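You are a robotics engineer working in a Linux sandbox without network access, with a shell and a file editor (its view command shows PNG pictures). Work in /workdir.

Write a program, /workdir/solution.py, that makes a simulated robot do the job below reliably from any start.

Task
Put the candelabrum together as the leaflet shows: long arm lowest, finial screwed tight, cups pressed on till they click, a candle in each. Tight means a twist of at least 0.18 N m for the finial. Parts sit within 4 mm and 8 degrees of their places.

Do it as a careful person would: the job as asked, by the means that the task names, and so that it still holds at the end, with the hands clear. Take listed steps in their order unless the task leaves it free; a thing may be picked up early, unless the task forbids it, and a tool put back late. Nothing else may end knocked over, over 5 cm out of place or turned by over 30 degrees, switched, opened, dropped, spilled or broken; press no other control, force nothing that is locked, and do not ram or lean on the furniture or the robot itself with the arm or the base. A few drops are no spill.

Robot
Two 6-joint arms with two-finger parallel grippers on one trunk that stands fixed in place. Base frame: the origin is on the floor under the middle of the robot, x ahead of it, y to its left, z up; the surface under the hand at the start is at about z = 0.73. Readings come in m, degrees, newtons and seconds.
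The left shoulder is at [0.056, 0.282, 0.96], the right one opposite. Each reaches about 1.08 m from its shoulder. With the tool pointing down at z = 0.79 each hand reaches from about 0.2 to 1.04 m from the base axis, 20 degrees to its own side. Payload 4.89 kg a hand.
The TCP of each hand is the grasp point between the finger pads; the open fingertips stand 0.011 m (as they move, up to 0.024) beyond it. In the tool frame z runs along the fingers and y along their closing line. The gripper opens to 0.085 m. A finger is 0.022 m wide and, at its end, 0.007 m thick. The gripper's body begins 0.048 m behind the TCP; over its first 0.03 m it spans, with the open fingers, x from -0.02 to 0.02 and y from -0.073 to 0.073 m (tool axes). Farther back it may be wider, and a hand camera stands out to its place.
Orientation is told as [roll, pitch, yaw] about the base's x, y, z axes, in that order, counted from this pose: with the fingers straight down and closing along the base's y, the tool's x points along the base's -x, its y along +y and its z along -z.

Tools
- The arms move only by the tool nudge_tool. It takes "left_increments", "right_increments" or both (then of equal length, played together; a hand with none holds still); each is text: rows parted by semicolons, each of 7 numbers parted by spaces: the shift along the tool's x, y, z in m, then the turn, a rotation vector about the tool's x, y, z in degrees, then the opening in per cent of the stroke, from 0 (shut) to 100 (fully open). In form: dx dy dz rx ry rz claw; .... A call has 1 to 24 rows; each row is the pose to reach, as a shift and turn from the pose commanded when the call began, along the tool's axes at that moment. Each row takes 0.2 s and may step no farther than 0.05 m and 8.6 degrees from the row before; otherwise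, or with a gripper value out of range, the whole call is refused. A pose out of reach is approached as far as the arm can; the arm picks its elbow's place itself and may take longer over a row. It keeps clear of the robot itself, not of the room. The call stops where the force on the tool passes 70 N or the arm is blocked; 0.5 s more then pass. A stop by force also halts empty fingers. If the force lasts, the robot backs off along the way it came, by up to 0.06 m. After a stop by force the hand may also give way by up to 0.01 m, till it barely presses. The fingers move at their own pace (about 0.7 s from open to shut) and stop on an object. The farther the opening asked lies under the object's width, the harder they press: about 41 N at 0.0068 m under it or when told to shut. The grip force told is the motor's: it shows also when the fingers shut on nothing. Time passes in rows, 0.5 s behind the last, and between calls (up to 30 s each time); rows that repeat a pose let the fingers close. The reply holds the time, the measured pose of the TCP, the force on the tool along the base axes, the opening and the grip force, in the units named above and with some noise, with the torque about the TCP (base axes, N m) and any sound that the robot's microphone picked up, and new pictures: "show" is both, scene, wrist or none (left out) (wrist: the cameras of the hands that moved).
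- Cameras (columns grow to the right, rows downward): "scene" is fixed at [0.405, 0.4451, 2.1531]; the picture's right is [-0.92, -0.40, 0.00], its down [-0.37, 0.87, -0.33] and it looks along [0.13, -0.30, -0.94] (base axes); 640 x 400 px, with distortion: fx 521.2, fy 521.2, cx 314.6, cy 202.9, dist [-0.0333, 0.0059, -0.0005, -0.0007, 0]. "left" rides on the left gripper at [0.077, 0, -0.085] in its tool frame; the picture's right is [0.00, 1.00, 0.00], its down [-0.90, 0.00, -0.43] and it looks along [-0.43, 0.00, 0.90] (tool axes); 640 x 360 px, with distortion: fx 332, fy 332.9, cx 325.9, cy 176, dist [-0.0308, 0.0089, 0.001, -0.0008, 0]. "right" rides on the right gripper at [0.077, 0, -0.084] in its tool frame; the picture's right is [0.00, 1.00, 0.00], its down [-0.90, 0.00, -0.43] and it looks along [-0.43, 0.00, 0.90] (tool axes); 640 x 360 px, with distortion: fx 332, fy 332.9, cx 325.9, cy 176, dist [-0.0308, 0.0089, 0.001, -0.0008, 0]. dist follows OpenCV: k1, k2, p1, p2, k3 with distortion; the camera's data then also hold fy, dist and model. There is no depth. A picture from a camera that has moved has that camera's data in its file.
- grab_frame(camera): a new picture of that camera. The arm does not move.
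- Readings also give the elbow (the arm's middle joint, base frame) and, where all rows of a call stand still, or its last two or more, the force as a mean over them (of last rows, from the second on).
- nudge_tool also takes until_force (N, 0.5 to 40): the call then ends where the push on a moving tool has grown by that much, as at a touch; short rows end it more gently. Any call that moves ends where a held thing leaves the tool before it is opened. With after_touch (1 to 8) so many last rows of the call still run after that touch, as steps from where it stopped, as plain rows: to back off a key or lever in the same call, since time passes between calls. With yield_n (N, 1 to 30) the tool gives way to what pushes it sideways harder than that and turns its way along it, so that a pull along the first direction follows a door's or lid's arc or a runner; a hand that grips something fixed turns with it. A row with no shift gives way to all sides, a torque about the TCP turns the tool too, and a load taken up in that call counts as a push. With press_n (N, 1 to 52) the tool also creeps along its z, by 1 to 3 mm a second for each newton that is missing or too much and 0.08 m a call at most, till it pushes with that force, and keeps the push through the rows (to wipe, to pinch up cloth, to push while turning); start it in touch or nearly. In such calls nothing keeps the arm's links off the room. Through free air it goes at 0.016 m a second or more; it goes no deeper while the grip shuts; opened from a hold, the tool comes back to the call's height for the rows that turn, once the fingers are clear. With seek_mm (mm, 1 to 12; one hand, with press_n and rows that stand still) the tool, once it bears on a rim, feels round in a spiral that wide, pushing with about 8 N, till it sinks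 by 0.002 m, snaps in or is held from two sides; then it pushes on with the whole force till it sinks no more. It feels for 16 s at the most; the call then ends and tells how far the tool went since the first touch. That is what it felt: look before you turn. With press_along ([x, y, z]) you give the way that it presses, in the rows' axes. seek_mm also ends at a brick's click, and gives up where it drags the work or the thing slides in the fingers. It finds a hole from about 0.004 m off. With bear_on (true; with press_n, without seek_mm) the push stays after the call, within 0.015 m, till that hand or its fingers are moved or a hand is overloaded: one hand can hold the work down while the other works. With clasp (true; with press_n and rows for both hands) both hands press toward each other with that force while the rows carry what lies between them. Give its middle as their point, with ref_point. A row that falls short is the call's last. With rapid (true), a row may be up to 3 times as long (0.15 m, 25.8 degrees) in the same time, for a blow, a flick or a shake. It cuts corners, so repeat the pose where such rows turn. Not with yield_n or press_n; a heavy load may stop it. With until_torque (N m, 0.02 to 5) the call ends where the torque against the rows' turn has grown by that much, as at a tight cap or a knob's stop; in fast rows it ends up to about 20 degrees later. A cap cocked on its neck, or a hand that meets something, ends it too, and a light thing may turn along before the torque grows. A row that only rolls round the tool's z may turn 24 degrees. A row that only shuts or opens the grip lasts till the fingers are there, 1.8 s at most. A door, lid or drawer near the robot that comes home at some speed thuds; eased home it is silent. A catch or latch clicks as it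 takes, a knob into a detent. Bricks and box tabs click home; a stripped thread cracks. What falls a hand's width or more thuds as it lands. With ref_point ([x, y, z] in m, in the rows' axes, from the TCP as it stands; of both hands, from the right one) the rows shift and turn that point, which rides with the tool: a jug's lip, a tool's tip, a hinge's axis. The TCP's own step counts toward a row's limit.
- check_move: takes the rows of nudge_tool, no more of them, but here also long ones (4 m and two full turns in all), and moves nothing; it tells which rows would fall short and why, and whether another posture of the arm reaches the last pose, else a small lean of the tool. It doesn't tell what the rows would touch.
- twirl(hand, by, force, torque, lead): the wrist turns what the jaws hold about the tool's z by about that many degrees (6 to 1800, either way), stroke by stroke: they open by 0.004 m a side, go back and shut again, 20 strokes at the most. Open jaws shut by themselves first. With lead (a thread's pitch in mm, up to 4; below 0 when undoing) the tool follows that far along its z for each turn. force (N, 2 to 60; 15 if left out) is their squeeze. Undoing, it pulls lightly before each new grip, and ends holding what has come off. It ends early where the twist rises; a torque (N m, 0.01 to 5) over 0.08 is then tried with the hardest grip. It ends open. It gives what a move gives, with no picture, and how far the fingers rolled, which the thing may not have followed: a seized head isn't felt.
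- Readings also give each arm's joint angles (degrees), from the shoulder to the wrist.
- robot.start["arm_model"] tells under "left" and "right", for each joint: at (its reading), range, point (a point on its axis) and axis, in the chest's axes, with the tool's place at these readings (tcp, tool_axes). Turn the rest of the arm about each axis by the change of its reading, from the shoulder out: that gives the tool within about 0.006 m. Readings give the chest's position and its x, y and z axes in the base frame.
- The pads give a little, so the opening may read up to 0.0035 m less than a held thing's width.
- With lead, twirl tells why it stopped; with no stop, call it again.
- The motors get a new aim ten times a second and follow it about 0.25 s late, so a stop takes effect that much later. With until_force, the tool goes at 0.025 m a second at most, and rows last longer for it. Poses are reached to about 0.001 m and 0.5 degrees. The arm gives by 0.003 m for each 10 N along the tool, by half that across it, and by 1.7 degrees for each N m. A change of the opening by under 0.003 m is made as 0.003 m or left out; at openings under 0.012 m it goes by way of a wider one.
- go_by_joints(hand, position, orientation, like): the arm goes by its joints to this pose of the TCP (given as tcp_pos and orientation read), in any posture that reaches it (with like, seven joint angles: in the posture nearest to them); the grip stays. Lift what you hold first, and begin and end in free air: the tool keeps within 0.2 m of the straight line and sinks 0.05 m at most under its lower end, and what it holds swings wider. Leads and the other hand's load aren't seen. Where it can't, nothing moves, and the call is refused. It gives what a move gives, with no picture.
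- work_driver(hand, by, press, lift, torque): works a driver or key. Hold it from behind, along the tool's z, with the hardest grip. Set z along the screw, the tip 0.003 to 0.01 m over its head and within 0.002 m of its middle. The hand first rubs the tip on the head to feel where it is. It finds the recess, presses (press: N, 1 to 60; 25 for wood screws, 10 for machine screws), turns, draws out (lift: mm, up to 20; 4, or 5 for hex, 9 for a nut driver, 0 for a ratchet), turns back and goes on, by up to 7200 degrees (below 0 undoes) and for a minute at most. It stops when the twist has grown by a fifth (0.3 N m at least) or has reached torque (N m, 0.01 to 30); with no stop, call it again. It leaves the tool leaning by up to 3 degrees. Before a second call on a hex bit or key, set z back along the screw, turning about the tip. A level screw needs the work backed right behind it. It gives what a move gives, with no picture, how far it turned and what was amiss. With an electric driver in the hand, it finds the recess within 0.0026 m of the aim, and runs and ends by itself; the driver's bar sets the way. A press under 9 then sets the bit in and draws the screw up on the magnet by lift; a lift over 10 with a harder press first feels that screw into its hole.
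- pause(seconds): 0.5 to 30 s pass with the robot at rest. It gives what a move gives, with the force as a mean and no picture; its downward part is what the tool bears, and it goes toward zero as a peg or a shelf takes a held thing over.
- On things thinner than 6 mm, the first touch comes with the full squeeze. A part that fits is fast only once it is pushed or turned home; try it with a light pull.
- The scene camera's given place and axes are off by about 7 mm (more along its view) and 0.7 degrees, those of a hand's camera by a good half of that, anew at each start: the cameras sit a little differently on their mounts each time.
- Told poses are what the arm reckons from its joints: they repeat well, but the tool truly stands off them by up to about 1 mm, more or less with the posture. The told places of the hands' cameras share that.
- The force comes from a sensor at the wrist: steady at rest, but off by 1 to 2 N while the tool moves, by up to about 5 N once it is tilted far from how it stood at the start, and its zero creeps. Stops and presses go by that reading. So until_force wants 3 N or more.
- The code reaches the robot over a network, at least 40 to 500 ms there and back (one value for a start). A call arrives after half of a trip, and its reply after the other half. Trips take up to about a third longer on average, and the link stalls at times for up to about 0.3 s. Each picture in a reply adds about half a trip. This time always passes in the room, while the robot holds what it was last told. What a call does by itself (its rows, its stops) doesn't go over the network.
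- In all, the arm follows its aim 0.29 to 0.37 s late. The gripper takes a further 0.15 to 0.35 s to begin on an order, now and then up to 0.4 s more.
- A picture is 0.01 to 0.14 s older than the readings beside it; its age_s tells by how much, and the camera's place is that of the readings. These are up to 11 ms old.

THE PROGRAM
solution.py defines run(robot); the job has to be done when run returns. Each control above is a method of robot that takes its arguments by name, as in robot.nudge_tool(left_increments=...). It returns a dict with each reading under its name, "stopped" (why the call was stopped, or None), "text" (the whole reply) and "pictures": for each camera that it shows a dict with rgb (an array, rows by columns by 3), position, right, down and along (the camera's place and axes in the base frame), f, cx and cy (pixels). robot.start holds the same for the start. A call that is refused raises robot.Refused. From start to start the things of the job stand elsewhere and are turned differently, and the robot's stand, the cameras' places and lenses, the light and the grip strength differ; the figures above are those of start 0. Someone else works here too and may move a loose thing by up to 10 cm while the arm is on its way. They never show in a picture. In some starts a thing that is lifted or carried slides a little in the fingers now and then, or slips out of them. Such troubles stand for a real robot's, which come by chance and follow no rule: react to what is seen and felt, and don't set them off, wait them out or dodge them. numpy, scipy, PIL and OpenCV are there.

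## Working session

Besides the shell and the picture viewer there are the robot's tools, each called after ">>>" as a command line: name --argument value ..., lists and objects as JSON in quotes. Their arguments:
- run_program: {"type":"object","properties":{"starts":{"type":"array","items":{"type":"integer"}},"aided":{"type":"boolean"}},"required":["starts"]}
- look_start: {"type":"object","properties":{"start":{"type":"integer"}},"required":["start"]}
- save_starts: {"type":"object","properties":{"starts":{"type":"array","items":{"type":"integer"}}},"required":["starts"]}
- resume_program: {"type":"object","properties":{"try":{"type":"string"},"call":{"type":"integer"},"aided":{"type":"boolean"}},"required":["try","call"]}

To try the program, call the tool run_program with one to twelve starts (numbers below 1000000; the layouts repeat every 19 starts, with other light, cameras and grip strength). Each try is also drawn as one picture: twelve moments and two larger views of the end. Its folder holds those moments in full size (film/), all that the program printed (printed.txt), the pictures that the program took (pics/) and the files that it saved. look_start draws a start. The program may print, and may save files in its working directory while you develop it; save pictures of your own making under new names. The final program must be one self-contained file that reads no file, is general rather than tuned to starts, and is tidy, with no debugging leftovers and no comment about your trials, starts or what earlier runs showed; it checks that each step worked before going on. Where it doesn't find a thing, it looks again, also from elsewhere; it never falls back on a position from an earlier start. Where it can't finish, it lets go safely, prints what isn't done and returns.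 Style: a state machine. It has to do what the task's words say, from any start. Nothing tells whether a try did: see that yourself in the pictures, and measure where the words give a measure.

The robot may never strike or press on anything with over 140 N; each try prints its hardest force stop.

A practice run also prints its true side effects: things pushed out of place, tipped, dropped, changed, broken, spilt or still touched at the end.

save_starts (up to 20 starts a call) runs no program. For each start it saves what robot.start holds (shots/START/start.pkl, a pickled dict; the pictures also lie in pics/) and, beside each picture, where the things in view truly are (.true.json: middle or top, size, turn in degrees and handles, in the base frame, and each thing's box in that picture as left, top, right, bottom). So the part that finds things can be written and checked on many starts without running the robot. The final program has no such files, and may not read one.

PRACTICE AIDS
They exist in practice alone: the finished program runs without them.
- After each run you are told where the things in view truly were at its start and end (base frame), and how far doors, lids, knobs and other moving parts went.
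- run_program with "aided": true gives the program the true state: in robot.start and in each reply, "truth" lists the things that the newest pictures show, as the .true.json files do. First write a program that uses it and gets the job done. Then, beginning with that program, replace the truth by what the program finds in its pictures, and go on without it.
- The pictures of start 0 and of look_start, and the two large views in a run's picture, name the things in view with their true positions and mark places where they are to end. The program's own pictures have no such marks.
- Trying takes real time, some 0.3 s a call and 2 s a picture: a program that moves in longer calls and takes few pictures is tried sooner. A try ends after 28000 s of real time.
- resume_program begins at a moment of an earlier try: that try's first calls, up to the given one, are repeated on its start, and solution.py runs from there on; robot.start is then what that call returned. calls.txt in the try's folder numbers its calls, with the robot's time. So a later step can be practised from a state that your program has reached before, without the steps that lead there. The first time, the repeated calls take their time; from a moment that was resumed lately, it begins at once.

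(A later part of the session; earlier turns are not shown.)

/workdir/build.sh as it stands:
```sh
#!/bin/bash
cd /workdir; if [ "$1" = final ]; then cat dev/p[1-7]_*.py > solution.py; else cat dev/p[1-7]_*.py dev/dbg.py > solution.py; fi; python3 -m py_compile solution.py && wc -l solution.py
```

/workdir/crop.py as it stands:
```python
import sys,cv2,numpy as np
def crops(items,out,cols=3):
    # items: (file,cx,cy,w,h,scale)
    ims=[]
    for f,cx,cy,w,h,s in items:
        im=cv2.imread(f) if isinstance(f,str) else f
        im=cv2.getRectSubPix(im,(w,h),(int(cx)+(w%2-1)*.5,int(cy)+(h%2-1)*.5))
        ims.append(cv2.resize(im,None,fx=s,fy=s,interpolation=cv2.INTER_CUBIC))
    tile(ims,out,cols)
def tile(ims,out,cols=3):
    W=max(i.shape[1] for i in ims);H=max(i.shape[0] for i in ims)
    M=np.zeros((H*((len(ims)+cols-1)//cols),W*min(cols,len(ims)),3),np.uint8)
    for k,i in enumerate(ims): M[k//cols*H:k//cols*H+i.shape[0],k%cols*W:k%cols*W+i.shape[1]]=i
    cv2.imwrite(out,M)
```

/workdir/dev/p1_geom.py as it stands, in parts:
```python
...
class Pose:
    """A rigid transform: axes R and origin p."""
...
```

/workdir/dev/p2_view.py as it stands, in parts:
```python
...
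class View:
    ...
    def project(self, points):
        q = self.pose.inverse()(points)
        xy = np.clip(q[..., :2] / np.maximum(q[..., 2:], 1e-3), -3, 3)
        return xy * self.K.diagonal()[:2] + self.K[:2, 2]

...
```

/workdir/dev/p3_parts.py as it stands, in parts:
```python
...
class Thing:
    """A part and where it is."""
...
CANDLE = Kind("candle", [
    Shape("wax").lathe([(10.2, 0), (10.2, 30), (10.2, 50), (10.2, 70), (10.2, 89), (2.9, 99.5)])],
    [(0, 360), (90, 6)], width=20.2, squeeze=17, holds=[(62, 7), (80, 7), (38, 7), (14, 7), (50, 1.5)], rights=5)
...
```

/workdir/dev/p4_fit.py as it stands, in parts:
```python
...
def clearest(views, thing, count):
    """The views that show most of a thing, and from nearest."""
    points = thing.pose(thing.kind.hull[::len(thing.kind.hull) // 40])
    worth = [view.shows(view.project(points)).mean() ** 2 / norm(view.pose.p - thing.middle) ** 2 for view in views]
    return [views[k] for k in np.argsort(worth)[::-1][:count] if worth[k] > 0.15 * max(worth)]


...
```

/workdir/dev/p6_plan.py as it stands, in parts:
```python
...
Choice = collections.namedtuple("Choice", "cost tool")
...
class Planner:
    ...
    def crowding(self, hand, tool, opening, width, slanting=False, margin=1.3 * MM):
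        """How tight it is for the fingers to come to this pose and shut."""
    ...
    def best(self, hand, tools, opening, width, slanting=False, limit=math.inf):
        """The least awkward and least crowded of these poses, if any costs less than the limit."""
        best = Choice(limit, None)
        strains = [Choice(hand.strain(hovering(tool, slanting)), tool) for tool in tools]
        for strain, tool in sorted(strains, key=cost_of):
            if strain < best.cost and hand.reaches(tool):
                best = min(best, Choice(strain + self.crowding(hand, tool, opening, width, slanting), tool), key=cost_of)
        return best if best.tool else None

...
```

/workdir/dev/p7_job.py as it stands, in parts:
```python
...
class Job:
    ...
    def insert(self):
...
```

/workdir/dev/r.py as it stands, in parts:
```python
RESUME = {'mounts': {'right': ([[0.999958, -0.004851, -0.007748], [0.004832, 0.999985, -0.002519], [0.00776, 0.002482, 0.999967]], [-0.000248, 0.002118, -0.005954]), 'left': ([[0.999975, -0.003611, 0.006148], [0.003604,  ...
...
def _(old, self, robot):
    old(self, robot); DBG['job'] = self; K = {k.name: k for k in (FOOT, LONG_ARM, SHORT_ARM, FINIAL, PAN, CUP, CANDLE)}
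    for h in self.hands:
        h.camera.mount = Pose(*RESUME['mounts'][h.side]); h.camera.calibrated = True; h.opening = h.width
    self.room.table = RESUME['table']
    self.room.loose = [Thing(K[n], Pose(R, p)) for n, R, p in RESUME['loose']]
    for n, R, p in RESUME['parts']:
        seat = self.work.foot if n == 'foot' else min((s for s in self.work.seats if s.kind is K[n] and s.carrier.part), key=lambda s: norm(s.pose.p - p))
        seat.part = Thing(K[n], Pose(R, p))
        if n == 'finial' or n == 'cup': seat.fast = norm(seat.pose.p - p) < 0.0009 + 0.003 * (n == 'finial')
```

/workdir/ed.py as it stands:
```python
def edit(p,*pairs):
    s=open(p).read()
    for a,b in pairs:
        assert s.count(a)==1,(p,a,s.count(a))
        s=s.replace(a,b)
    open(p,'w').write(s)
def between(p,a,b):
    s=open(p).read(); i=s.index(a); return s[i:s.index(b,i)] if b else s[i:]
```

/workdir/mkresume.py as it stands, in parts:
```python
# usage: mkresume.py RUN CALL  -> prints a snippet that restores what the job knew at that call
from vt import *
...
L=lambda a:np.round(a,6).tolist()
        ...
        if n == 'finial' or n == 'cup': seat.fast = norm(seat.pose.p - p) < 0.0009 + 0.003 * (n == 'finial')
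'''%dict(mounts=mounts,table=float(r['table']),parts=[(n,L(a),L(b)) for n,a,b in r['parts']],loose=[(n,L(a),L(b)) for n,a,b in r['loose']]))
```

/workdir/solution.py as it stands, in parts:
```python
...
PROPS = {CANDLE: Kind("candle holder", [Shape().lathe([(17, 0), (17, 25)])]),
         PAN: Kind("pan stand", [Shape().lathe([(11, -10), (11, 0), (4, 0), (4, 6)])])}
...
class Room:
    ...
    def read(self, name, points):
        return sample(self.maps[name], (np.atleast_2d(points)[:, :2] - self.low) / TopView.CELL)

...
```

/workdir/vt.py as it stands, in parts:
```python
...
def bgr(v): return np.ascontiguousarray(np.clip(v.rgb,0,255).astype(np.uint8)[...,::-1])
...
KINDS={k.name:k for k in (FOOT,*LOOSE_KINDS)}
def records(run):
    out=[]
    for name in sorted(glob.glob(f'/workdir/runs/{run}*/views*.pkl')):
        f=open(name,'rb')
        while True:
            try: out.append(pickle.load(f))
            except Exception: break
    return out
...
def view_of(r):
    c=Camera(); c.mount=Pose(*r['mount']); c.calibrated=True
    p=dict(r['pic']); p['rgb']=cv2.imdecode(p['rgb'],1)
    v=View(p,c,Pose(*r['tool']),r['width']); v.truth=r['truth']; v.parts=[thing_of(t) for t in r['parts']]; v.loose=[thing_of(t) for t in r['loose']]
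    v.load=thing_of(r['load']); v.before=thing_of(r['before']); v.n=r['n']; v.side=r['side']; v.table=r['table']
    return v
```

>>> resume_program --try "028_start361" --call 1795 --aided true

```text
start 361: the program ran to its end; ended at 3786 s after 337 calls; force stops 0; side effects: none; picture: runs/029_start361/film.png
truly, at the start (base frame, m): candelabrum foot middle [0.763, 0.026, 0.785], turned -24.0 degrees; long arm middle [0.714, 0.282, 0.761], turned -98.0 degrees; short arm middle [0.626, 0.215, 0.766], turned 100.0 degrees; drip pan middle [0.57, 0.402, 0.751], turned -98.0 degrees; dinner candle middle [0.585, -0.32, 0.788], turned -90.0 degrees; drip pan middle [0.561, 0.337, 0.751], turned -98.0 degrees; dinner candle middle [0.642, -0.32, 0.788], turned -90.0 degrees; drip pan middle [0.551, 0.271, 0.751], turned -98.0 degrees; dinner candle middle [0.699, -0.32, 0.788], turned -90.0 degrees; drip pan middle [0.542, 0.206, 0.751], turned -98.0 degrees; dinner candle middle [0.756, -0.32, 0.788], turned -90.0 degrees; finial middle [0.602, -0.117, 0.74], turned -161.0 degrees; candle cup middle [0.541, -0.196, 0.746], turned -109.0 degrees; candle cup middle [0.842, -0.398, 0.745], turned -48.0 degrees; candle cup middle [0.828, -0.241, 0.744], turned -106.0 degrees; candle cup middle [0.829, -0.12, 0.744], turned 18.0 degrees
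truly, at the end (base frame, m): candelabrum foot middle [0.763, 0.025, 0.785], turned -24.0 degrees; long arm middle [0.763, 0.025, 0.823], turned 66.0 degrees; short arm middle [0.763, 0.026, 0.842], turned 156.0 degrees; drip pan middle [0.825, -0.003, 0.861], turned -159.0 degrees; dinner candle middle [0.825, -0.003, 0.926], turned -65.0 degrees; drip pan middle [0.701, 0.053, 0.861], turned -61.0 degrees; dinner candle middle [0.806, 0.121, 0.902], turned -17.0 degrees; drip pan middle [0.806, 0.122, 0.837], turned 175.0 degrees; dinner candle middle [0.724, -0.31, 0.796], turned -89.0 degrees; drip pan middle [0.72, -0.071, 0.837], turned -73.0 degrees; dinner candle middle [0.737, -0.326, 0.799], turned -87.0 degrees; finial middle [0.763, 0.025, 0.848], turned 112.0 degrees; candle cup middle [0.701, 0.053, 0.878], turned -133.0 degrees; candle cup middle [0.806, 0.121, 0.854], turned -16.0 degrees; candle cup middle [0.825, -0.002, 0.878], turned -131.0 degrees; candle cup middle [0.72, -0.07, 0.854], turned -129.0 degrees
Trouble in the step 'decide on the next step': no candle is in sight.
Trouble in the step 'decide on the next step': no candle is in sight.
Trouble in the step 'decide on the next step': no candle is in sight.
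Trouble in the step 'decide on the next step': no candle is in sight.
Not done: 2 x candle not put on.
```

```bash
cd /workdir && grep -vE "shows|follow" runs/029_start361/log.txt | cut -c1-220 | head -40; cat > /tmp/v.py <<'EOF'
import sys; sys.path.insert(0,'/workdir')
from vt import *
R=records('029_start361'); 
ims=[]
t=Thing(CANDLE,Pose(p=[0.73,-0.32,0.75]))
V=[view_of(r) for r in R[:18]]
for v in clearest(V,t,4):
    c=v.project(np.array([[0.73,-0.32,0.78]]))[0].astype(int); im=bgr(v); 
    x0=np.clip(c[0]-80,0,480); y0=np.clip(c[1]-80,0,200)
    ims.append(cv2.resize(im[y0:y0+160,x0:x0+160],None,fx=2.5,fy=2.5,interpolation=cv2.INTER_CUBIC))
cv2.imwrite('/workdir/v/a.png',np.hstack(ims))
EOF
python3 /tmp/v.py
```

```text
SURVEY #0 t=3113 cpu=3
   found [] table 0.7304 [763.6 24.9 730.7]
!! TROUBLE #85 v24 CHOOSE no candle is in sight
RECOVER #85 t=3253 cpu=56
SURVEY #85 t=3253 cpu=56
   found [] table 0.7304 [763.6 24.8 730.5]
!! TROUBLE #170 v48 CHOOSE no candle is in sight
RECOVER #170 t=3422 cpu=112
SURVEY #170 t=3422 cpu=112
   found [] table 0.7304 [763.7 24.8 730.6]
!! TROUBLE #250 v70 CHOOSE no candle is in sight
RECOVER #250 t=3584 cpu=161
SURVEY #250 t=3584 cpu=161
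   found [] table 0.7304 [763.7 24.8 730.5]
!! TROUBLE #335 v94 CHOOSE no candle is in sight
FINISH #335 t=3750 cpu=212
```

View /workdir/v/a.png

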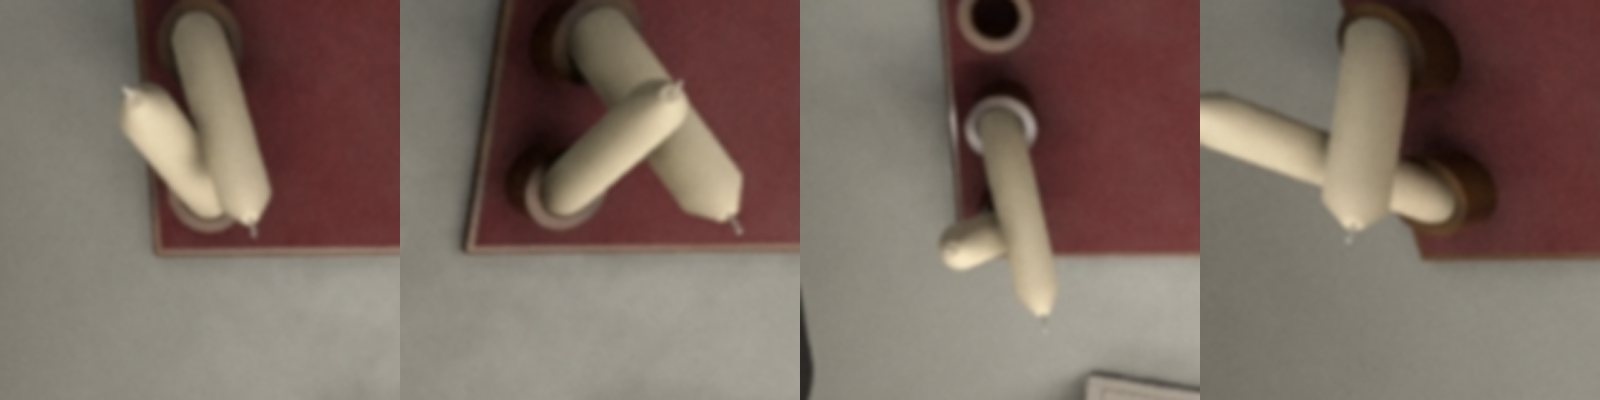

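```bash
cd /workdir && python3 - <<'EOF'
from ed import *
edit('mkresume.py',("    for n, R, p in RESUME['parts']:","    self.room.props = [Thing(PROPS[K[n]], Pose(R, p)) for n, R, p in RESUME['props']]\n    for n, R, p in RESUME['parts']:"),
("dict(mounts=mounts,","dict(props=[(n,L(a),L(b)) for n,a,b in next(q for q in R if q['loose'])['loose'] if KINDS[n] in PROPS],mounts=mounts,"))
EOF
python3 mkresume.py 028_start361 1795 > dev/r.py && ./build.sh && cat dev/r.py >> solution.py
```

```text
2220 solution.py
```

>>> resume_program --try "028_start361" --call 1795 --aided true

```text
start 361: the program ran to its end; ended at 3573 s after 267 calls; force stops 0; side effects: none; picture: runs/030_start361/film.png
truly, at the start (base frame, m): candelabrum foot middle [0.763, 0.026, 0.785], turned -24.0 degrees; long arm middle [0.714, 0.282, 0.761], turned -98.0 degrees; short arm middle [0.626, 0.215, 0.766], turned 100.0 degrees; drip pan middle [0.57, 0.402, 0.751], turned -98.0 degrees; dinner candle middle [0.585, -0.32, 0.788], turned -90.0 degrees; drip pan middle [0.561, 0.337, 0.751], turned -98.0 degrees; dinner candle middle [0.642, -0.32, 0.788], turned -90.0 degrees; drip pan middle [0.551, 0.271, 0.751], turned -98.0 degrees; dinner candle middle [0.699, -0.32, 0.788], turned -90.0 degrees; drip pan middle [0.542, 0.206, 0.751], turned -98.0 degrees; dinner candle middle [0.756, -0.32, 0.788], turned -90.0 degrees; finial middle [0.602, -0.117, 0.74], turned -161.0 degrees; candle cup middle [0.541, -0.196, 0.746], turned -109.0 degrees; candle cup middle [0.842, -0.398, 0.745], turned -48.0 degrees; candle cup middle [0.828, -0.241, 0.744], turned -106.0 degrees; candle cup middle [0.829, -0.12, 0.744], turned 18.0 degrees
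truly, at the end (base frame, m): candelabrum foot middle [0.763, 0.025, 0.785], turned -24.0 degrees; long arm middle [0.763, 0.025, 0.823], turned 66.0 degrees; short arm middle [0.763, 0.026, 0.842], turned 156.0 degrees; drip pan middle [0.825, -0.003, 0.861], turned -159.0 degrees; dinner candle middle [0.825, -0.003, 0.926], turned -65.0 degrees; drip pan middle [0.701, 0.053, 0.861], turned -61.0 degrees; dinner candle middle [0.806, 0.121, 0.902], turned -17.0 degrees; drip pan middle [0.806, 0.122, 0.837], turned 175.0 degrees; dinner candle middle [0.7, 0.053, 0.926], turned -82.0 degrees; drip pan middle [0.72, -0.071, 0.837], turned -73.0 degrees; dinner candle middle [0.72, -0.071, 0.902], turned -92.0 degrees; finial middle [0.763, 0.025, 0.848], turned 112.0 degrees; candle cup middle [0.701, 0.053, 0.878], turned -133.0 degrees; candle cup middle [0.806, 0.121, 0.854], turned -16.0 degrees; candle cup middle [0.825, -0.002, 0.878], turned -131.0 degrees; candle cup middle [0.72, -0.07, 0.854], turned -129.0 degrees
The candelabrum is together.
```

```bash
cd /workdir && cat dev/p1_geom.py dev/p2_view.py
```

```text
"""Puts the candelabrum together: long arm, short arm, finial, drip pans, cups, candles.

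The parts are found and measured by laying their outlines on the pictures of the hand cameras. The job runs as a
state machine (see Job); a step that fails its check leads to a fresh look over the table and a new plan."""

import bisect
import collections
import enum
import functools
import itertools
import math
import operator

import cv2
import numpy as np
from scipy.ndimage import gaussian_filter1d
from scipy.spatial import cKDTree
from scipy.spatial.distance import cdist
from scipy.spatial.transform import Rotation

MM = 0.001
EX, EY, EZ = np.eye(3)
POINTING_DOWN = np.diag([-1.0, 1.0, -1.0])


# ---------------------------------------------------------------- geometry

def norm(v):
    return math.hypot(*v)


def cross(a, b):
    return np.array([a[1] * b[2] - a[2] * b[1], a[2] * b[0] - a[0] * b[2], a[0] * b[1] - a[1] * b[0]])


def unit(v):
    v = np.asarray(v, float)
    return v / max(norm(v), 1e-12)


def flat(v):
    return np.array([v[0], v[1], 0.0])


def wrap(angle, period=360.0):
    return (angle + period / 2) % period - period / 2


def heading(v):
    return math.degrees(math.atan2(v[1], v[0]))


def toward(angle):
    return np.array([math.cos(math.radians(angle)), math.sin(math.radians(angle)), 0.0])


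def angle_between(a, b):
    return math.degrees(math.atan2(norm(cross(a, b)), np.dot(a, b)))


def turn(axis, angle):
    return cv2.Rodrigues(unit(axis) * math.radians(angle))[0]


def shortest_turn(a, b):
    """The smallest rotation that takes direction a to direction b."""
    axis = cross(a, b)
    if norm(axis) < 1e-9:
        axis = axes_along(a)[:, 0]
    return turn(axis, angle_between(a, b))


def axes_along(z, x=None):
    """Right-handed axes with the given z and an x as near to the given one as can be."""
    z = unit(z)
    if x is None:
        x = EX if abs(z[0]) < 0.8 else EY
    x = unit(x - z * (z @ x))
    return np.column_stack([x, cross(z, x), z])


def tool_axes(yaw, lean=0.0):
    """Axes of a tool that points down and leans about its closing line; a lean above zero raises the camera."""
    return turn(EZ, yaw) @ POINTING_DOWN @ turn(EY, lean)


def lattice(*ranges):
    """All combinations of the given coordinates, one point a row."""
    return np.stack(np.meshgrid(*ranges, indexing="ij"), -1).reshape(-1, len(ranges))


class Pose:
    """A rigid transform: axes R and origin p."""

    def __init__(self, R=None, p=(0, 0, 0)):
        self.R = np.eye(3) if R is None else np.array(R, float)
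        self.p = np.array(p, float)

    def __matmul__(self, other):
        return Pose(self.R @ other.R, self.R @ other.p + self.p)

    def __call__(self, points):
        return np.asarray(points, float) @ self.R.T + self.p

    def inverse(self):
        return Pose(self.R.T, -self.R.T @ self.p)

    def shifted(self, by):
        return Pose(self.R, self.p + by)

    def raised(self, by):
        return self.shifted(EZ * by)

    def turned(self, R, about):
        return Pose(R @ self.R, R @ (self.p - about) + about)

    def stepped(self, step):
        """Moved by a shift and a rotation vector, both in its own axes."""
        return self @ Pose(cv2.Rodrigues(np.array(step[3:], float))[0], step[:3])

    def step_to(self, other):
        d = self.inverse() @ other
        return np.r_[d.p, Rotation.from_matrix(d.R).as_rotvec()]

    x = property(lambda self: self.R[:, 0])
    y = property(lambda self: self.R[:, 1])
    z = property(lambda self: self.R[:, 2])


class Shape:
    """A solid as a union of cone frusta and boxes, with the edges that can show in a picture.

    It is built in millimetres and kept in metres. Detail is how much its inner edges count beside its outline."""

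    SMOOTH, CREASE, SUNK = range(3)

    def __init__(self, colour="brass", spacing=1.0, detail=0.3):
        self.colour, self.spacing, self.detail = colour, spacing * MM, detail
        self.cones, self.boxes = [], []
        self.edges, self.limbs = [], []

    def ring(self, centre, radius, sort=CREASE):
        n = max(12, round(2 * math.pi * radius * MM / self.spacing))
        t = np.arange(n) * 2 * math.pi / n
        radial = np.c_[np.cos(t), np.sin(t), np.zeros(n)]
        points = (np.array(centre) + radius * radial) * MM
        self.edges.append(np.c_[points, np.cross(EZ, radial), np.full(n, sort)])
        return self

    def line(self, a, b):
        a, b = np.array(a) * MM, np.array(b) * MM
        n = max(2, round(norm(b - a) / self.spacing))
        points = a + np.outer((np.arange(n) + 0.5) / n, b - a)
        self.edges.append(np.c_[points, np.tile(unit(b - a), (n, 1)), np.full(n, self.CREASE)])
        return self

    def square(self, half_x, half_y, z, centre=(0, 0)):
        corners = [(centre[0] + i * half_x, centre[1] + j * half_y, z)
                   for i, j in ((1, 1), (-1, 1), (-1, -1), (1, -1))]
        for k in range(4):
            self.line(corners[k - 1], corners[k])
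        return self

    def cone(self, a, b, r0, r1):
        a, b = np.array(a) * MM, np.array(b) * MM
        length = norm(b - a)
        n = max(1, round(length / self.spacing))
        self.limbs.append(np.c_[np.full(n, len(self.cones)), (np.arange(n) + 0.5) / n * length])
        self.cones.append(np.r_[a, unit(b - a), length, r0 * MM, (r1 - r0) * MM / length])
        return self

    def lathe(self, profile, x=0.0, creases=()):
        """A turned solid from (radius, height) pairs; creases lists the pairs that show as edges."""
        for (r0, z0), (r1, z1) in zip(profile, profile[1:]):
            if z1 > z0:
                self.cone((x, 0, z0), (x, 0, z1), r0, r1)
        for k, (r, z) in enumerate(profile):
            self.ring((x, 0, z), r, self.CREASE if k in creases else self.SMOOTH)
        return self

    def tube(self, path, radius):
        for a, b in zip(path, path[1:]):
            self.cone(a, b, radius, radius)
        return self

    def box(self, corner, opposite):
        low, high = np.minimum(corner, opposite), np.maximum(corner, opposite)
        self.boxes.append(np.array([low, high]) * MM)
        half, centre = (high - low) / 2, (high + low) / 2
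        self.square(half[0], half[1], low[2], centre).square(half[0], half[1], high[2], centre)
        for x, y in itertools.product((low[0], high[0]), (low[1], high[1])):
            self.line((x, y, low[2]), (x, y, high[2]))
        return self

    def done(self):
        self.cones = np.array(self.cones).reshape(-1, 9)
        self.boxes = np.array(self.boxes).reshape(-1, 2, 3)
        self.edges = np.vstack(self.edges)
        self.limbs = np.vstack(self.limbs) if self.limbs else np.zeros((0, 2))
        self.corners = np.array([lattice(*box.T) for box in self.boxes]).reshape(-1, 8, 3)
        self.hull = np.vstack([self.edges[:, :3], *self.corners])
        self.low, self.high = self.hull.min(0), self.hull.max(0)
        return self

    def distance(self, points):
        """About how far each point lies outside the solid; zero inside it."""
        nearest = np.full(len(points), np.inf)
        for cone in self.cones:
            o, (length, r0, slope) = points - cone[:3], cone[6:]
            along = o @ cone[3:6]
            within = np.clip(along, 0, length)
            radial = np.sqrt(np.abs((o * o).sum(1) - along * along)) - r0 - slope * within
            nearest = np.minimum(nearest, np.hypot(np.maximum(radial, 0), along - within))
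        for low, high in self.boxes:
            outside = np.maximum(np.abs(points - (low + high) / 2) - (high - low) / 2, 0)
            nearest = np.minimum(nearest, np.sqrt(np.einsum("ij,ij->i", outside, outside)))
        return nearest

    def entry(self, eye, rays):
        """How far along each unit ray from the eye the solid begins; inf where it misses."""
        nearest = np.full(len(rays), np.inf)
        with np.errstate(all="ignore"):
            if len(self.cones):
                base, axis = self.cones[:, :3], self.cones[:, 3:6]
                length, r0, slope = self.cones[:, 6:].T
                o = eye - base
                oz, dz = (o * axis).sum(1), rays @ axis.T
                ra, rb = r0 + slope * oz, slope * dz
                a = 1 - dz * dz - rb * rb
                b = rays @ o.T - oz * dz - ra * rb
                c = (o * o).sum(1) - oz * oz - ra * ra
                ends = -oz / dz, (length - oz) / dz
                t0, t1 = np.minimum(*ends), np.maximum(*ends)
                wall = (-b - np.sqrt(b * b - a * c)) / a
                t = np.where((a * t0 + 2 * b) * t0 + c <= 0, t0,
                             np.where((wall >= t0) & (wall <= t1), wall, np.inf))
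                nearest = np.where(t > 0, t, np.inf).min(1)
            for low, high in self.boxes:
                ends = (low - eye) / rays, (high - eye) / rays
                t0, t1 = np.minimum(*ends).max(1), np.maximum(*ends).min(1)
                nearest = np.minimum(nearest, np.where((t0 <= t1) & (t0 > 0), t0, np.inf))
        return nearest

    def edges_from(self, eye):
        """Rows of point, tangent and sort: the fixed edges and the limbs of the cones."""
        cone, s = self.cones[self.limbs[:, 0].astype(int)], self.limbs[:, 1:]
        base, axis, r0, slope = cone[:, :3], cone[:, 3:6], cone[:, 7:8], cone[:, 8:9]
        o = eye - base
        oz = (o * axis).sum(1, keepdims=True)
        u = o - oz * axis
        rho = np.linalg.norm(u, axis=1, keepdims=True) + 1e-9
        cos = (r0 + slope * oz) / rho
        real = np.abs(cos[:, 0]) < 1
        rows = [self.edges]
        for side in (-1, 1):
            radial = (cos * u + side * np.sqrt(np.abs(1 - cos * cos)) * np.cross(axis, u)) / rho
            points = base + s * axis + (r0 + slope * s) * radial
            rows.append(np.c_[points, axis + slope * radial, np.full(len(s), self.SMOOTH)][real])
        return np.vstack(rows)

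    def seen_from(self, eye, stride=1):
        """The edge points that show from the eye, the way across each, and which are on the outline."""
        rows = self.edges_from(eye)[::stride]
        points, sort = rows[:, :3], rows[:, 6]
        depth = np.linalg.norm(points - eye, axis=1)
        sight = (points - eye) / depth[:, None]
        across = np.cross(sight, rows[:, 3:6])
        size = np.linalg.norm(across, axis=1)
        across /= size[:, None] + 1e-9
        slant = across * (0.08 * MM / depth[:, None])
        one, other = self.entry(eye, sight + slant), self.entry(eye, sight - slant)
        outline = np.isfinite(one) != np.isfinite(other)
        across[np.isfinite(one)] *= -1
        crease = (sort == self.CREASE) & (np.maximum(one, other) > depth - 0.4 * MM)
        sunk = (sort == self.SUNK) & (sight[:, 2] < -0.65)
        keep = (outline | crease | sunk) & (size > 0.2)
        return points[keep], across[keep], outline[keep]


# ---------------------------------------------------------------- pictures

def ramp(values, low, high):
    return np.clip((values - low) / (high - low), 0, 1).astype(np.float32)


def sample(image, pixels):
    """Bilinear samples of an image at an array of (column, row) pairs."""
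    pixels = np.asarray(pixels, np.float32)
    count = pixels.size // 2
    width = 256 + count // 16384
    grid = np.zeros((count // width + 1, width, 2), np.float32)
    grid.reshape(-1, 2)[:count] = pixels.reshape(-1, 2)
    out = cv2.remap(image, grid, None, cv2.INTER_LINEAR, borderMode=cv2.BORDER_REPLICATE)
    return out.reshape((-1,) + image.shape[2:])[:count].reshape(pixels.shape[:-1] + image.shape[2:])


class Camera:
    """A hand's camera. Its mount is the correction to the place that the robot tells."""

    def __init__(self):
        self.mount = Pose()
        self.calibrated = False


class View:
    """One undistorted picture of a hand's camera, with the tool's pose and opening at the time."""

    def __init__(self, picture, camera, tool, opening):
        self.camera, self.tool, self.opening = camera, tool, opening
        u, _, vt = np.linalg.svd(np.column_stack([picture[k] for k in ("right", "down", "along")]))
        self.told = Pose(u @ vt, picture["position"])
        self.K = np.array([[picture["f"], 0, picture["cx"]],
                           [0, picture.get("fy", picture["f"]), picture["cy"]], [0, 0, 1.0]])
        raw = np.asarray(picture["rgb"], np.float32)
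        self.size = raw.shape[1::-1]
        lens = np.array(picture.get("dist", np.zeros(5)), float)
        grid = cv2.initUndistortRectifyMap(self.K, lens, None, self.K, self.size, cv2.CV_32FC1)
        straight = cv2.remap(raw, *grid, cv2.INTER_CUBIC, borderMode=cv2.BORDER_REPLICATE)
        self.rgb = cv2.GaussianBlur(straight, (0, 0), 0.6)
        self.maps = {name: np.round(255 * like).astype(np.uint8) for name, like in self.materials().items()}
        self.least_drop = 0.0
        self.mask_fingers()

    @property
    def pose(self):
        return self.told @ self.camera.mount

    def mask_fingers(self):
        """Marks where the picture shows the room: neither the fingers nor the border."""
        fingers = np.zeros(self.size[::-1], np.uint8)
        for corners in gripper_shape(round(self.opening / MM)).corners[:10]:
            outline = cv2.convexHull(np.round(self.project(self.tool(corners))).astype(np.int32))
            cv2.fillConvexPoly(fingers, outline, 1)
        margin = 5 if self.camera.calibrated else 45
        self.free = 1 - cv2.dilate(fingers, np.ones((margin, margin), np.uint8)).astype(np.float32)
        self.free[[0, 1, -2, -1]] = self.free[:, [0, 1, -2, -1]] = 0

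    def mask_load(self, thing):
        """Marks the part in the fingers as hiding the room."""
        points = thing.cloud
        radii = 4 * MM * self.K[0, 0] / np.linalg.norm(points - self.pose.p, axis=1)
        for (u, v), radius in zip(self.project(points), radii):
            cv2.circle(self.free, (round(u), round(v)), round(radius), 0, -1)

    def materials(self):
        """Maps from 0 to 1 of how much each pixel looks like each material."""
        some = self.rgb.reshape(-1, 3)[::11]
        top, low = some.max(1), some.min(1)
        grey = some[(top > 50) & (top < 230) & (top - low < 0.3 * top)]
        if len(grey) < 50:
            grey = np.full((1, 3), 120.0)
        white = np.median(grey / grey[:, 1:2], axis=0)
        r, g, b = cv2.split((self.rgb / white).astype(np.float32))
        yellow, red = (g - b) / (g + b + 8), (r - g) / (r + g + 8)
        light = g / float(np.median(grey[:, 1]))
        glare = ramp(self.rgb[..., :2].min(2), 215, 245)
        soft = cv2.GaussianBlur(yellow, (0, 0), 0.8)
        brass = np.maximum(ramp(yellow, 0.10, 0.36) * ramp(yellow - red, -0.05, 0.1), glare)
        table = ramp(-np.abs(soft), -0.08, -0.05) * ramp(-np.abs(red), -0.09, -0.06) * ramp(light, 0.35, 0.5)
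        plain = table * (cv2.dilate(brass, np.ones((21, 21), np.uint8)) < 0.5)
        lit, share = (cv2.blur(layer, (91, 91)) for layer in (plain * light, plain))
        shine = ramp(light * (share + 0.02) / (lit + 0.02), 1.2, 1.45)
        return {"brass": brass, "table": table, "brass or shine": np.maximum(brass, shine),
                "black": 1 - ramp(light, 0.25, 0.85),
                "wax": ramp(soft * np.clip(light, 1, 1.6), 0.022, 0.062) * ramp(-soft, -0.26, -0.17)
                * ramp(-red, -0.15, -0.08) * ramp(light, 0.3, 0.5),
                "felt": ramp(red - yellow, 0.08, 0.16)}

    def project(self, points):
        q = self.pose.inverse()(points)
        xy = np.clip(q[..., :2] / np.maximum(q[..., 2:], 1e-3), -3, 3)
        return xy * self.K.diagonal()[:2] + self.K[:2, 2]

    def rays(self, pixels):
        xy = (np.asarray(pixels, float) - self.K[:2, 2]) / self.K.diagonal()[:2]
        d = np.concatenate([xy, np.ones(xy.shape[:-1] + (1,))], -1) @ self.pose.R.T
        return d / np.linalg.norm(d, axis=-1, keepdims=True)

    def likeness(self, material, pixels):
        return sample(self.maps[material], pixels) / 255

    def shows(self, pixels):
        return sample(self.free, pixels) > 0.99


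class Contour:
    """The edge points of a shape that a view shows, with their pixels and outward normals."""

    def __init__(self, shape, pose, view, others=(), on_fingers=False):
        self.shape, self.view = shape, view
        eye = view.pose.p
        self.scale = view.K[0, 0] / norm(eye - pose((shape.low + shape.high) / 2))
        stride = max(1, round(2.5 / (self.scale * shape.spacing)))
        points, across, outline = shape.seen_from(pose.inverse()(eye), stride)
        points, across = pose(points), across @ pose.R.T
        pixels = view.project(points)
        keep = view.shows(pixels) | on_fingers
        depth = np.linalg.norm(points - eye, axis=1)
        beside = points + across * MM - eye
        beside /= np.linalg.norm(beside, axis=1, keepdims=True)
        for other, place in others:
            line = place((other.low + other.high) / 2) - eye
            near = keep & (np.linalg.norm(np.cross(beside, line), axis=1) < norm(other.high - other.low) / 2)
            if near.any():
                hit = other.entry(place.inverse()(eye), beside[near] @ place.R)
                keep[near] &= hit > depth[near] - 3 * MM
                outline[near] &= np.isinf(hit) | (other.colour != shape.colour)
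        self.points, self.pixels, self.outline = points[keep], pixels[keep], outline[keep]
        normals = view.project(self.points + across[keep] * 1e-4) - self.pixels
        self.normals = normals / (np.linalg.norm(normals, axis=1, keepdims=True) + 1e-12)

    def measure(self, span, view=None):
        """How far along each normal the picture's edge lies (pixels), and how much to trust it."""
        view = view or self.view
        steps = np.arange(-round(2 * span) - 5, round(2 * span) + 6) / 2
        line = self.pixels[:, None] + steps[:, None] * self.normals[:, None]
        rgb = sample(view.rgb, line)
        slope = np.linalg.norm(rgb[:, 6:-4] - rgb[:, 4:-6], axis=2)
        like = view.likeness(self.shape.colour.replace("brass", "brass or shine"), line)
        drop = np.clip((like[:, 2:-8] - like[:, 10:] + like[:, :-10] - like[:, 9:-1]) / 2, view.least_drop, 1)
        strength = slope / (slope + 12) * np.where(self.outline[:, None], drop, 0.4)
        offsets = steps[5:-5]
        strength[:, [0, -1]] = 0
        strength[:, 1:-1] *= (slope[:, 1:-1] >= slope[:, :-2]) & (slope[:, 1:-1] > slope[:, 2:])
        best = np.clip((strength * np.exp(-0.5 * (offsets / span) ** 2)).argmax(1), 1, len(offsets) - 2)
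        rows = np.arange(len(best))
        a, b, c = (slope[rows, best + k] for k in (-1, 0, 1))
        found = offsets[best] + np.clip(0.25 * (c - a) / np.maximum(2 * b - a - c, 1e-6), -0.25, 0.25)
        return found, np.where(strength[rows, best] > 0.08, strength[rows, best], 0)

    def sensitivity(self):
        """How each offset changes with a shift of its point, in the camera's axes; and the points there."""
        q = self.view.pose.inverse()(self.points)
        g = self.normals * self.view.K.diagonal()[:2] / q[:, 2:]
        return np.c_[g, -(g * q[:, :2]).sum(1) / q[:, 2]], q
```

```bash
cd /workdir && cat dev/p5_hand.py; ./build.sh final; awk 'length>120{print FILENAME": "FNR": "length}' solution.py; python3 -m pyflakes solution.py 2>&1 | head; python3 - <<'EOF'
import ast,re,collections
s=open('/workdir/solution.py').read(); t=ast.parse(s)
names=set()
for n in ast.walk(t):
    if isinstance(n,(ast.FunctionDef,ast.ClassDef)): names.add(n.name)
    elif isinstance(n,ast.Name) and isinstance(n.ctx,ast.Store): names.add(n.id)
    elif isinstance(n,ast.Attribute) and isinstance(n.ctx,ast.Store): names.add(n.attr)
    elif isinstance(n,ast.arg): names.add(n.arg)
    elif isinstance(n,ast.alias): names.add(n.asname or n.name)
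c=collections.Counter(re.findall(r'\w+',s))
print([n for n in names if c[n]<2])
EOF
```

```text
# ---------------------------------------------------------------- the hands

class Trouble(Exception):
    """A step did not go as expected."""


class Link:
    """The robot's controls, with the newest readings kept."""

    def __init__(self, robot):
        self.robot = robot
        self.readings = dict(robot.start)

    def call(self, control, **arguments):
        try:
            reply = getattr(self.robot, control)(**arguments)
        except self.robot.Refused as refusal:
            raise Trouble(f"{control} was refused: {refusal}") from None
        self.readings.update(reply)
        return reply


class Hand:
    """One arm. Its aim is the commanded pose; its load is the part in its fingers, placed in the tool's frame.

    Its misses are the poses at which a step went wrong; they and their like count as awkward from then on."""

    WRIST_BEHIND, WRIST_LINK, WRIST_ASIDE, LONGEST_STRETCH = 0.242, 0.1, 0.134, 0.808

    def __init__(self, link, side):
        self.link, self.side = link, side
        self.sign = 1 if side == "left" else -1
        self.base = np.array([0.06, 0.42 * self.sign, 0]) + link.readings["chest position"]
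        self.home = Pose(tool_axes(0), [0.42, 0.55 * self.sign, 1.08])
        self.camera = Camera()
        self.aim = self.pose
        self.opening = FULL_OPENING
        self.load, self.marks = None, []
        self.misses = []

    def reading(self, name):
        return self.link.readings[f"{self.side}_{name}"]

    @property
    def pose(self):
        R = Rotation.from_euler("xyz", self.reading("orientation"), degrees=True).as_matrix()
        return Pose(R @ POINTING_DOWN, self.reading("tcp_pos"))

    @property
    def width(self):
        return float(np.clip(self.reading("grip_width"), 0, FULL_OPENING))

    @property
    def carried(self):
        """The load, placed in the room."""
        return Thing(self.load.kind, self.pose @ self.load.pose)

    def grips(self, kind):
        return np.abs(self.width - kind.holds[:, 2]).min() < 2.5 * MM and self.reading("grip_force") > 5

    def bearing(self, point):
        """The heading of the arm's plane when the wrist is over this point."""
        out = flat(point - self.base)
        return heading(out) + self.sign * math.degrees(math.asin(self.WRIST_ASIDE / max(norm(out), 0.14)))

    def joints(self, pose):
        """Where the two joints between forearm and hand lie at this pose, the forearm's first."""
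        wrist = pose.p - self.WRIST_BEHIND * pose.z
        normal = toward(self.bearing(wrist) + 90)
        joint = wrist - self.WRIST_LINK * unit(cross(pose.z, normal))
        return np.array([joint + self.sign * self.WRIST_ASIDE * normal, joint])

    def posture(self, pose):
        """How far the arm is stretched and how far the last joint is rolled at this pose."""
        forearm, joint = self.joints(pose)
        return norm(forearm - self.base), angle_between(pose.x, joint - pose.p + self.WRIST_BEHIND * pose.z)

    def reaches(self, pose):
        stretch, roll = self.posture(pose)
        return 0.2 < stretch < self.LONGEST_STRETCH and roll < 165

    def strain(self, pose):
        """How awkward a pose is for the arm."""
        if not self.reaches(pose):
            return math.inf
        stretch, roll = self.posture(pose)
        across = max(self.sign * (self.WRIST_BEHIND * pose.z - pose.p)[1] - 0.18, 0)
        misses = sum(norm(pose.p - miss.p) < 0.06 and (pose.R * miss.R).sum() > 2.7 for miss in self.misses)
        return ((roll / 100) ** 2 + stretch + (max(stretch - 0.77, 0) / 0.03) ** 2 + (across / 0.05) ** 2
                + 12 * misses)

    def line(self, start, goal, pace):
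        """Poses from start to goal in steps no longer than pace, turning the way that the wrist can."""
        ends = []
        for pose in (start, goal):
            tilt, bearing = shortest_turn(-EZ, pose.z), self.bearing(pose.p - self.WRIST_BEHIND * pose.z)
            yaw = bearing + wrap(heading(-tilt.T @ pose.x) - bearing)
            ends.append(np.r_[pose.p, Rotation.from_matrix(tilt).as_rotvec(), yaw])
        way = ends[1] - ends[0]
        n = max(1, math.ceil(max(norm(way[:3]) / pace, (math.degrees(norm(way[3:6])) + abs(way[6])) / 7.5)))
        steps = [ends[0] + way * (k + 1) / n for k in range(n)]
        return [Pose(cv2.Rodrigues(s[3:6])[0] @ tool_axes(s[6]), s[:3]) for s in steps]

    def play(self, poses, **options):
        steps = [self.aim.step_to(pose) for pose in poses]
        claw = 100 * self.opening / FULL_OPENING
        rows = ";".join(" ".join(f"{v:.5f}" for v in (*s[:3], *np.degrees(s[3:]), claw)) for s in steps)
        reply = self.link.call("nudge_tool", **{self.side + "_increments": rows}, show="none", **options)
        self.aim = self.pose if reply["stopped"] else poses[-1]
        if self.load and not self.grips(self.load.kind):
            raise Trouble(f"the {self.load.kind.name} slipped out of the {self.side} hand")
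        return reply

    def go(self, goal, pace, **options):
        """Moves straight to the goal. Returns why it stopped on the way, or None."""
        poses = self.line(self.aim, goal, pace)
        for first in range(0, len(poses), 24):
            stopped = self.play(poses[first:first + 24], **options)["stopped"]
            if stopped:
                return stopped
        return None

    def move(self, goal, pace=0.035, **options):
        """Moves straight to a goal that nothing should keep it from."""
        stopped = self.go(goal, pace, **options)
        if stopped or norm(self.pose.p - goal.p) > 0.012:
            self.aim = self.pose
            raise Trouble(f"the {self.side} hand did not arrive: {stopped or 'it fell short'}")

    def settle(self, goal):
        """Moves to the goal and takes out what the arm stands off it."""
        self.move(goal, 0.015)
        for _ in range(2):
            self.rest()
            error = self.aim.step_to(self.pose)
            if norm(error[:3]) < 0.5 * MM and norm(error[3:]) < math.radians(0.5):
                break
            self.aim = self.aim.stepped(0.7 * error)
            self.move(goal)

    def open_to(self, opening):
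        self.opening = min(opening, FULL_OPENING)
        self.play([self.aim])

    def rest(self, seconds=0.6):
        """Waits till the arm is still and returns the force on the tool."""
        return np.array(self.link.call("pause", seconds=seconds)[self.side + "_mean force"])

    def withdraw(self):
        """Takes any push off the fingers, opens them and raises the hand."""
        self.go(self.pose, 0.01)
        self.open_to(self.width + 0.012)
        rises = [pose for pose in self.line(self.aim, self.aim.raised(0.07), 0.01) if self.reaches(pose)]
        if rises:
            self.go(rises[-1], 0.01)

    def feel_in(self):
        """Lets the load feel its way over a rim and down its guide. Returns whether it sank."""
        start = self.pose
        self.play([self.aim] * 3, press_n=8, seek_mm=3, press_along=[float(v) for v in -self.aim.R[2]])
        self.aim = self.pose
        return self.pose.p[2] < start.p[2] - 2 * MM

    def tighten(self, enough):
        """Turns the part between the fingers on till it stands up to enough twist. The fingers end open.

        Returns the twist that it has borne in two steps at least."""
        opening, start = self.opening, self.aim
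        self.rest()
        free, twists = self.reading("wrist_torque")[2], [0.0, 0.0]
        self.open_to(0)
        while len(twists) < 26 and twists[-2] < enough:
            self.play([self.aim.stepped([0, 0, 0, 0, 0, math.radians(1.5)])])
            bisect.insort(twists, self.reading("wrist_torque")[2] - free)
        self.open_to(opening)
        self.move(start)
        return twists[-2]

    def bear_down(self, push):
        """Pushes down a step harder and gives way to the sideways part of the push. Returns the clicks heard."""
        reply = self.play([self.aim.shifted(0.1 * MM * flat(push)).raised(-1.5 * MM)] * 3)
        return sum(line.count("snap") + line.count("click") for line in reply["text"].splitlines() if "heard" in line)

    def resists_pull(self, unloaded):
        """Whether the part between the fingers stays where it is under a light pull."""
        start = self.pose
        while self.rest()[2] - unloaded[2] > -2.5 and self.aim.p[2] < start.p[2] + 6 * MM:
            self.play([self.aim.raised(0.7 * MM)])
        resists = self.pose.p[2] < start.p[2] + 2 * MM
        self.go(start, 0.002)
        return resists

    def look(self, around=()):
        """A picture from where the hand is. A part in the fingers is measured in it."""
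        self.rest()
        picture = self.link.call("grab_frame", camera=self.side)["pictures"][self.side]
        view = View(picture, self.camera, self.pose, self.width)
        if self.load:
            view.least_drop = 0.3
            self.measure_load(view, around)
            view.least_drop = 0.0
            view.mask_load(self.carried)
        return view

    def take(self, thing):
        self.load, self.marks = thing.held_by(self.pose), []

    def unchanged(self, view):
        """The share of the held part's edges that lie in this picture where they lay when it was last measured."""
        same = total = 0.0
        for contour in self.marks:
            (before, trust), (now, trust_now) = contour.measure(2), contour.measure(2, view)
            weight = (trust > 0.2) * contour.normals[:, 1] ** 2
            same += weight @ ((trust_now > 0) & (np.abs(now - before) < 0.8))
            total += weight.sum()
        return same / max(total, 1)

    def measure_load(self, view, around):
        """Fits the held part to a picture, unless it shows that the part has not slid or swung between the pads.

        One picture hardly tells a swing from a shift, so the likelier change wins unless another fits far better."""
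        def trial(pose, give, spans, doubt):
            thing = Thing(self.load.kind, view.tool @ pose)
            fit([thing], [view], give, spans, around, view.tool.R)
            score = agreement([thing], [view], around) - doubt
            pose = view.tool.inverse() @ thing.pose
            return Thing(thing.kind, pose, score - 0.2 * norm(self.load.pose.step_to(pose)[3:]))

        if self.unchanged(view) > 0.5:
            return
        pose, pads, down = self.load.pose, EZ * (fingertip(self.width) - 8 * MM), -view.tool.R[2]
        trials = [trial(pose, (0.5, 0.3, 0.5, 0.3, 0.3, 0.3), (2, 1, 0.7), 0)]
        if self.marks:
            trials += [trial(pose.shifted(down * by * MM), (0.5, 0.3, 1.5, 0.3, 0.3, 0.3), (2.5, 1.5, 1, 0.7), 0.03)
                       for by in range(2, 34 if self.load.kind is CANDLE else 15, 3)]
            trials += [trial(pose.turned(turn(EY, swing), pads).shifted([x * MM, 0, z * MM]),
                             (3, 0.4, 3, 0.5, 5, 0.5), (4, 2.5, 1.5, 1, 0.7), 0.12)
                       for x, z, swing in itertools.product((-6, 0, 6), (0, 8), (-14, 0, 14))]
        self.load = max(trials, key=lambda thing: thing.score)
        self.marks = contours([self.carried], [view], around)
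2124 solution.py
solution.py: 1410: 121
python3.13: No module named pyflakes
['choose', 'grasp', 'set_down', 'insert', 'carry', 'inspect', '__call__', 'recover', 'move_aside', 'approach', '__matmul__']
```

```bash
cd /workdir && python3 - <<'EOF'
from ed import *
edit('dev/p6_plan.py',("""                best = min(best, Choice(strain + self.crowding(hand, tool, opening, width, slanting), tool), key=cost_of)
""","""                crowding = self.crowding(hand, tool, opening, width, slanting)
                best = min(best, Choice(strain + crowding, tool), key=cost_of)
"""))
EOF
./build.sh final; awk 'length>120{print FILENAME": "FNR": "length}' solution.py; grep -nE "DBG|hook|pickle|open\(" solution.py; cp solution.py old/sol_031_final.py
```

```text
2125 solution.py
```

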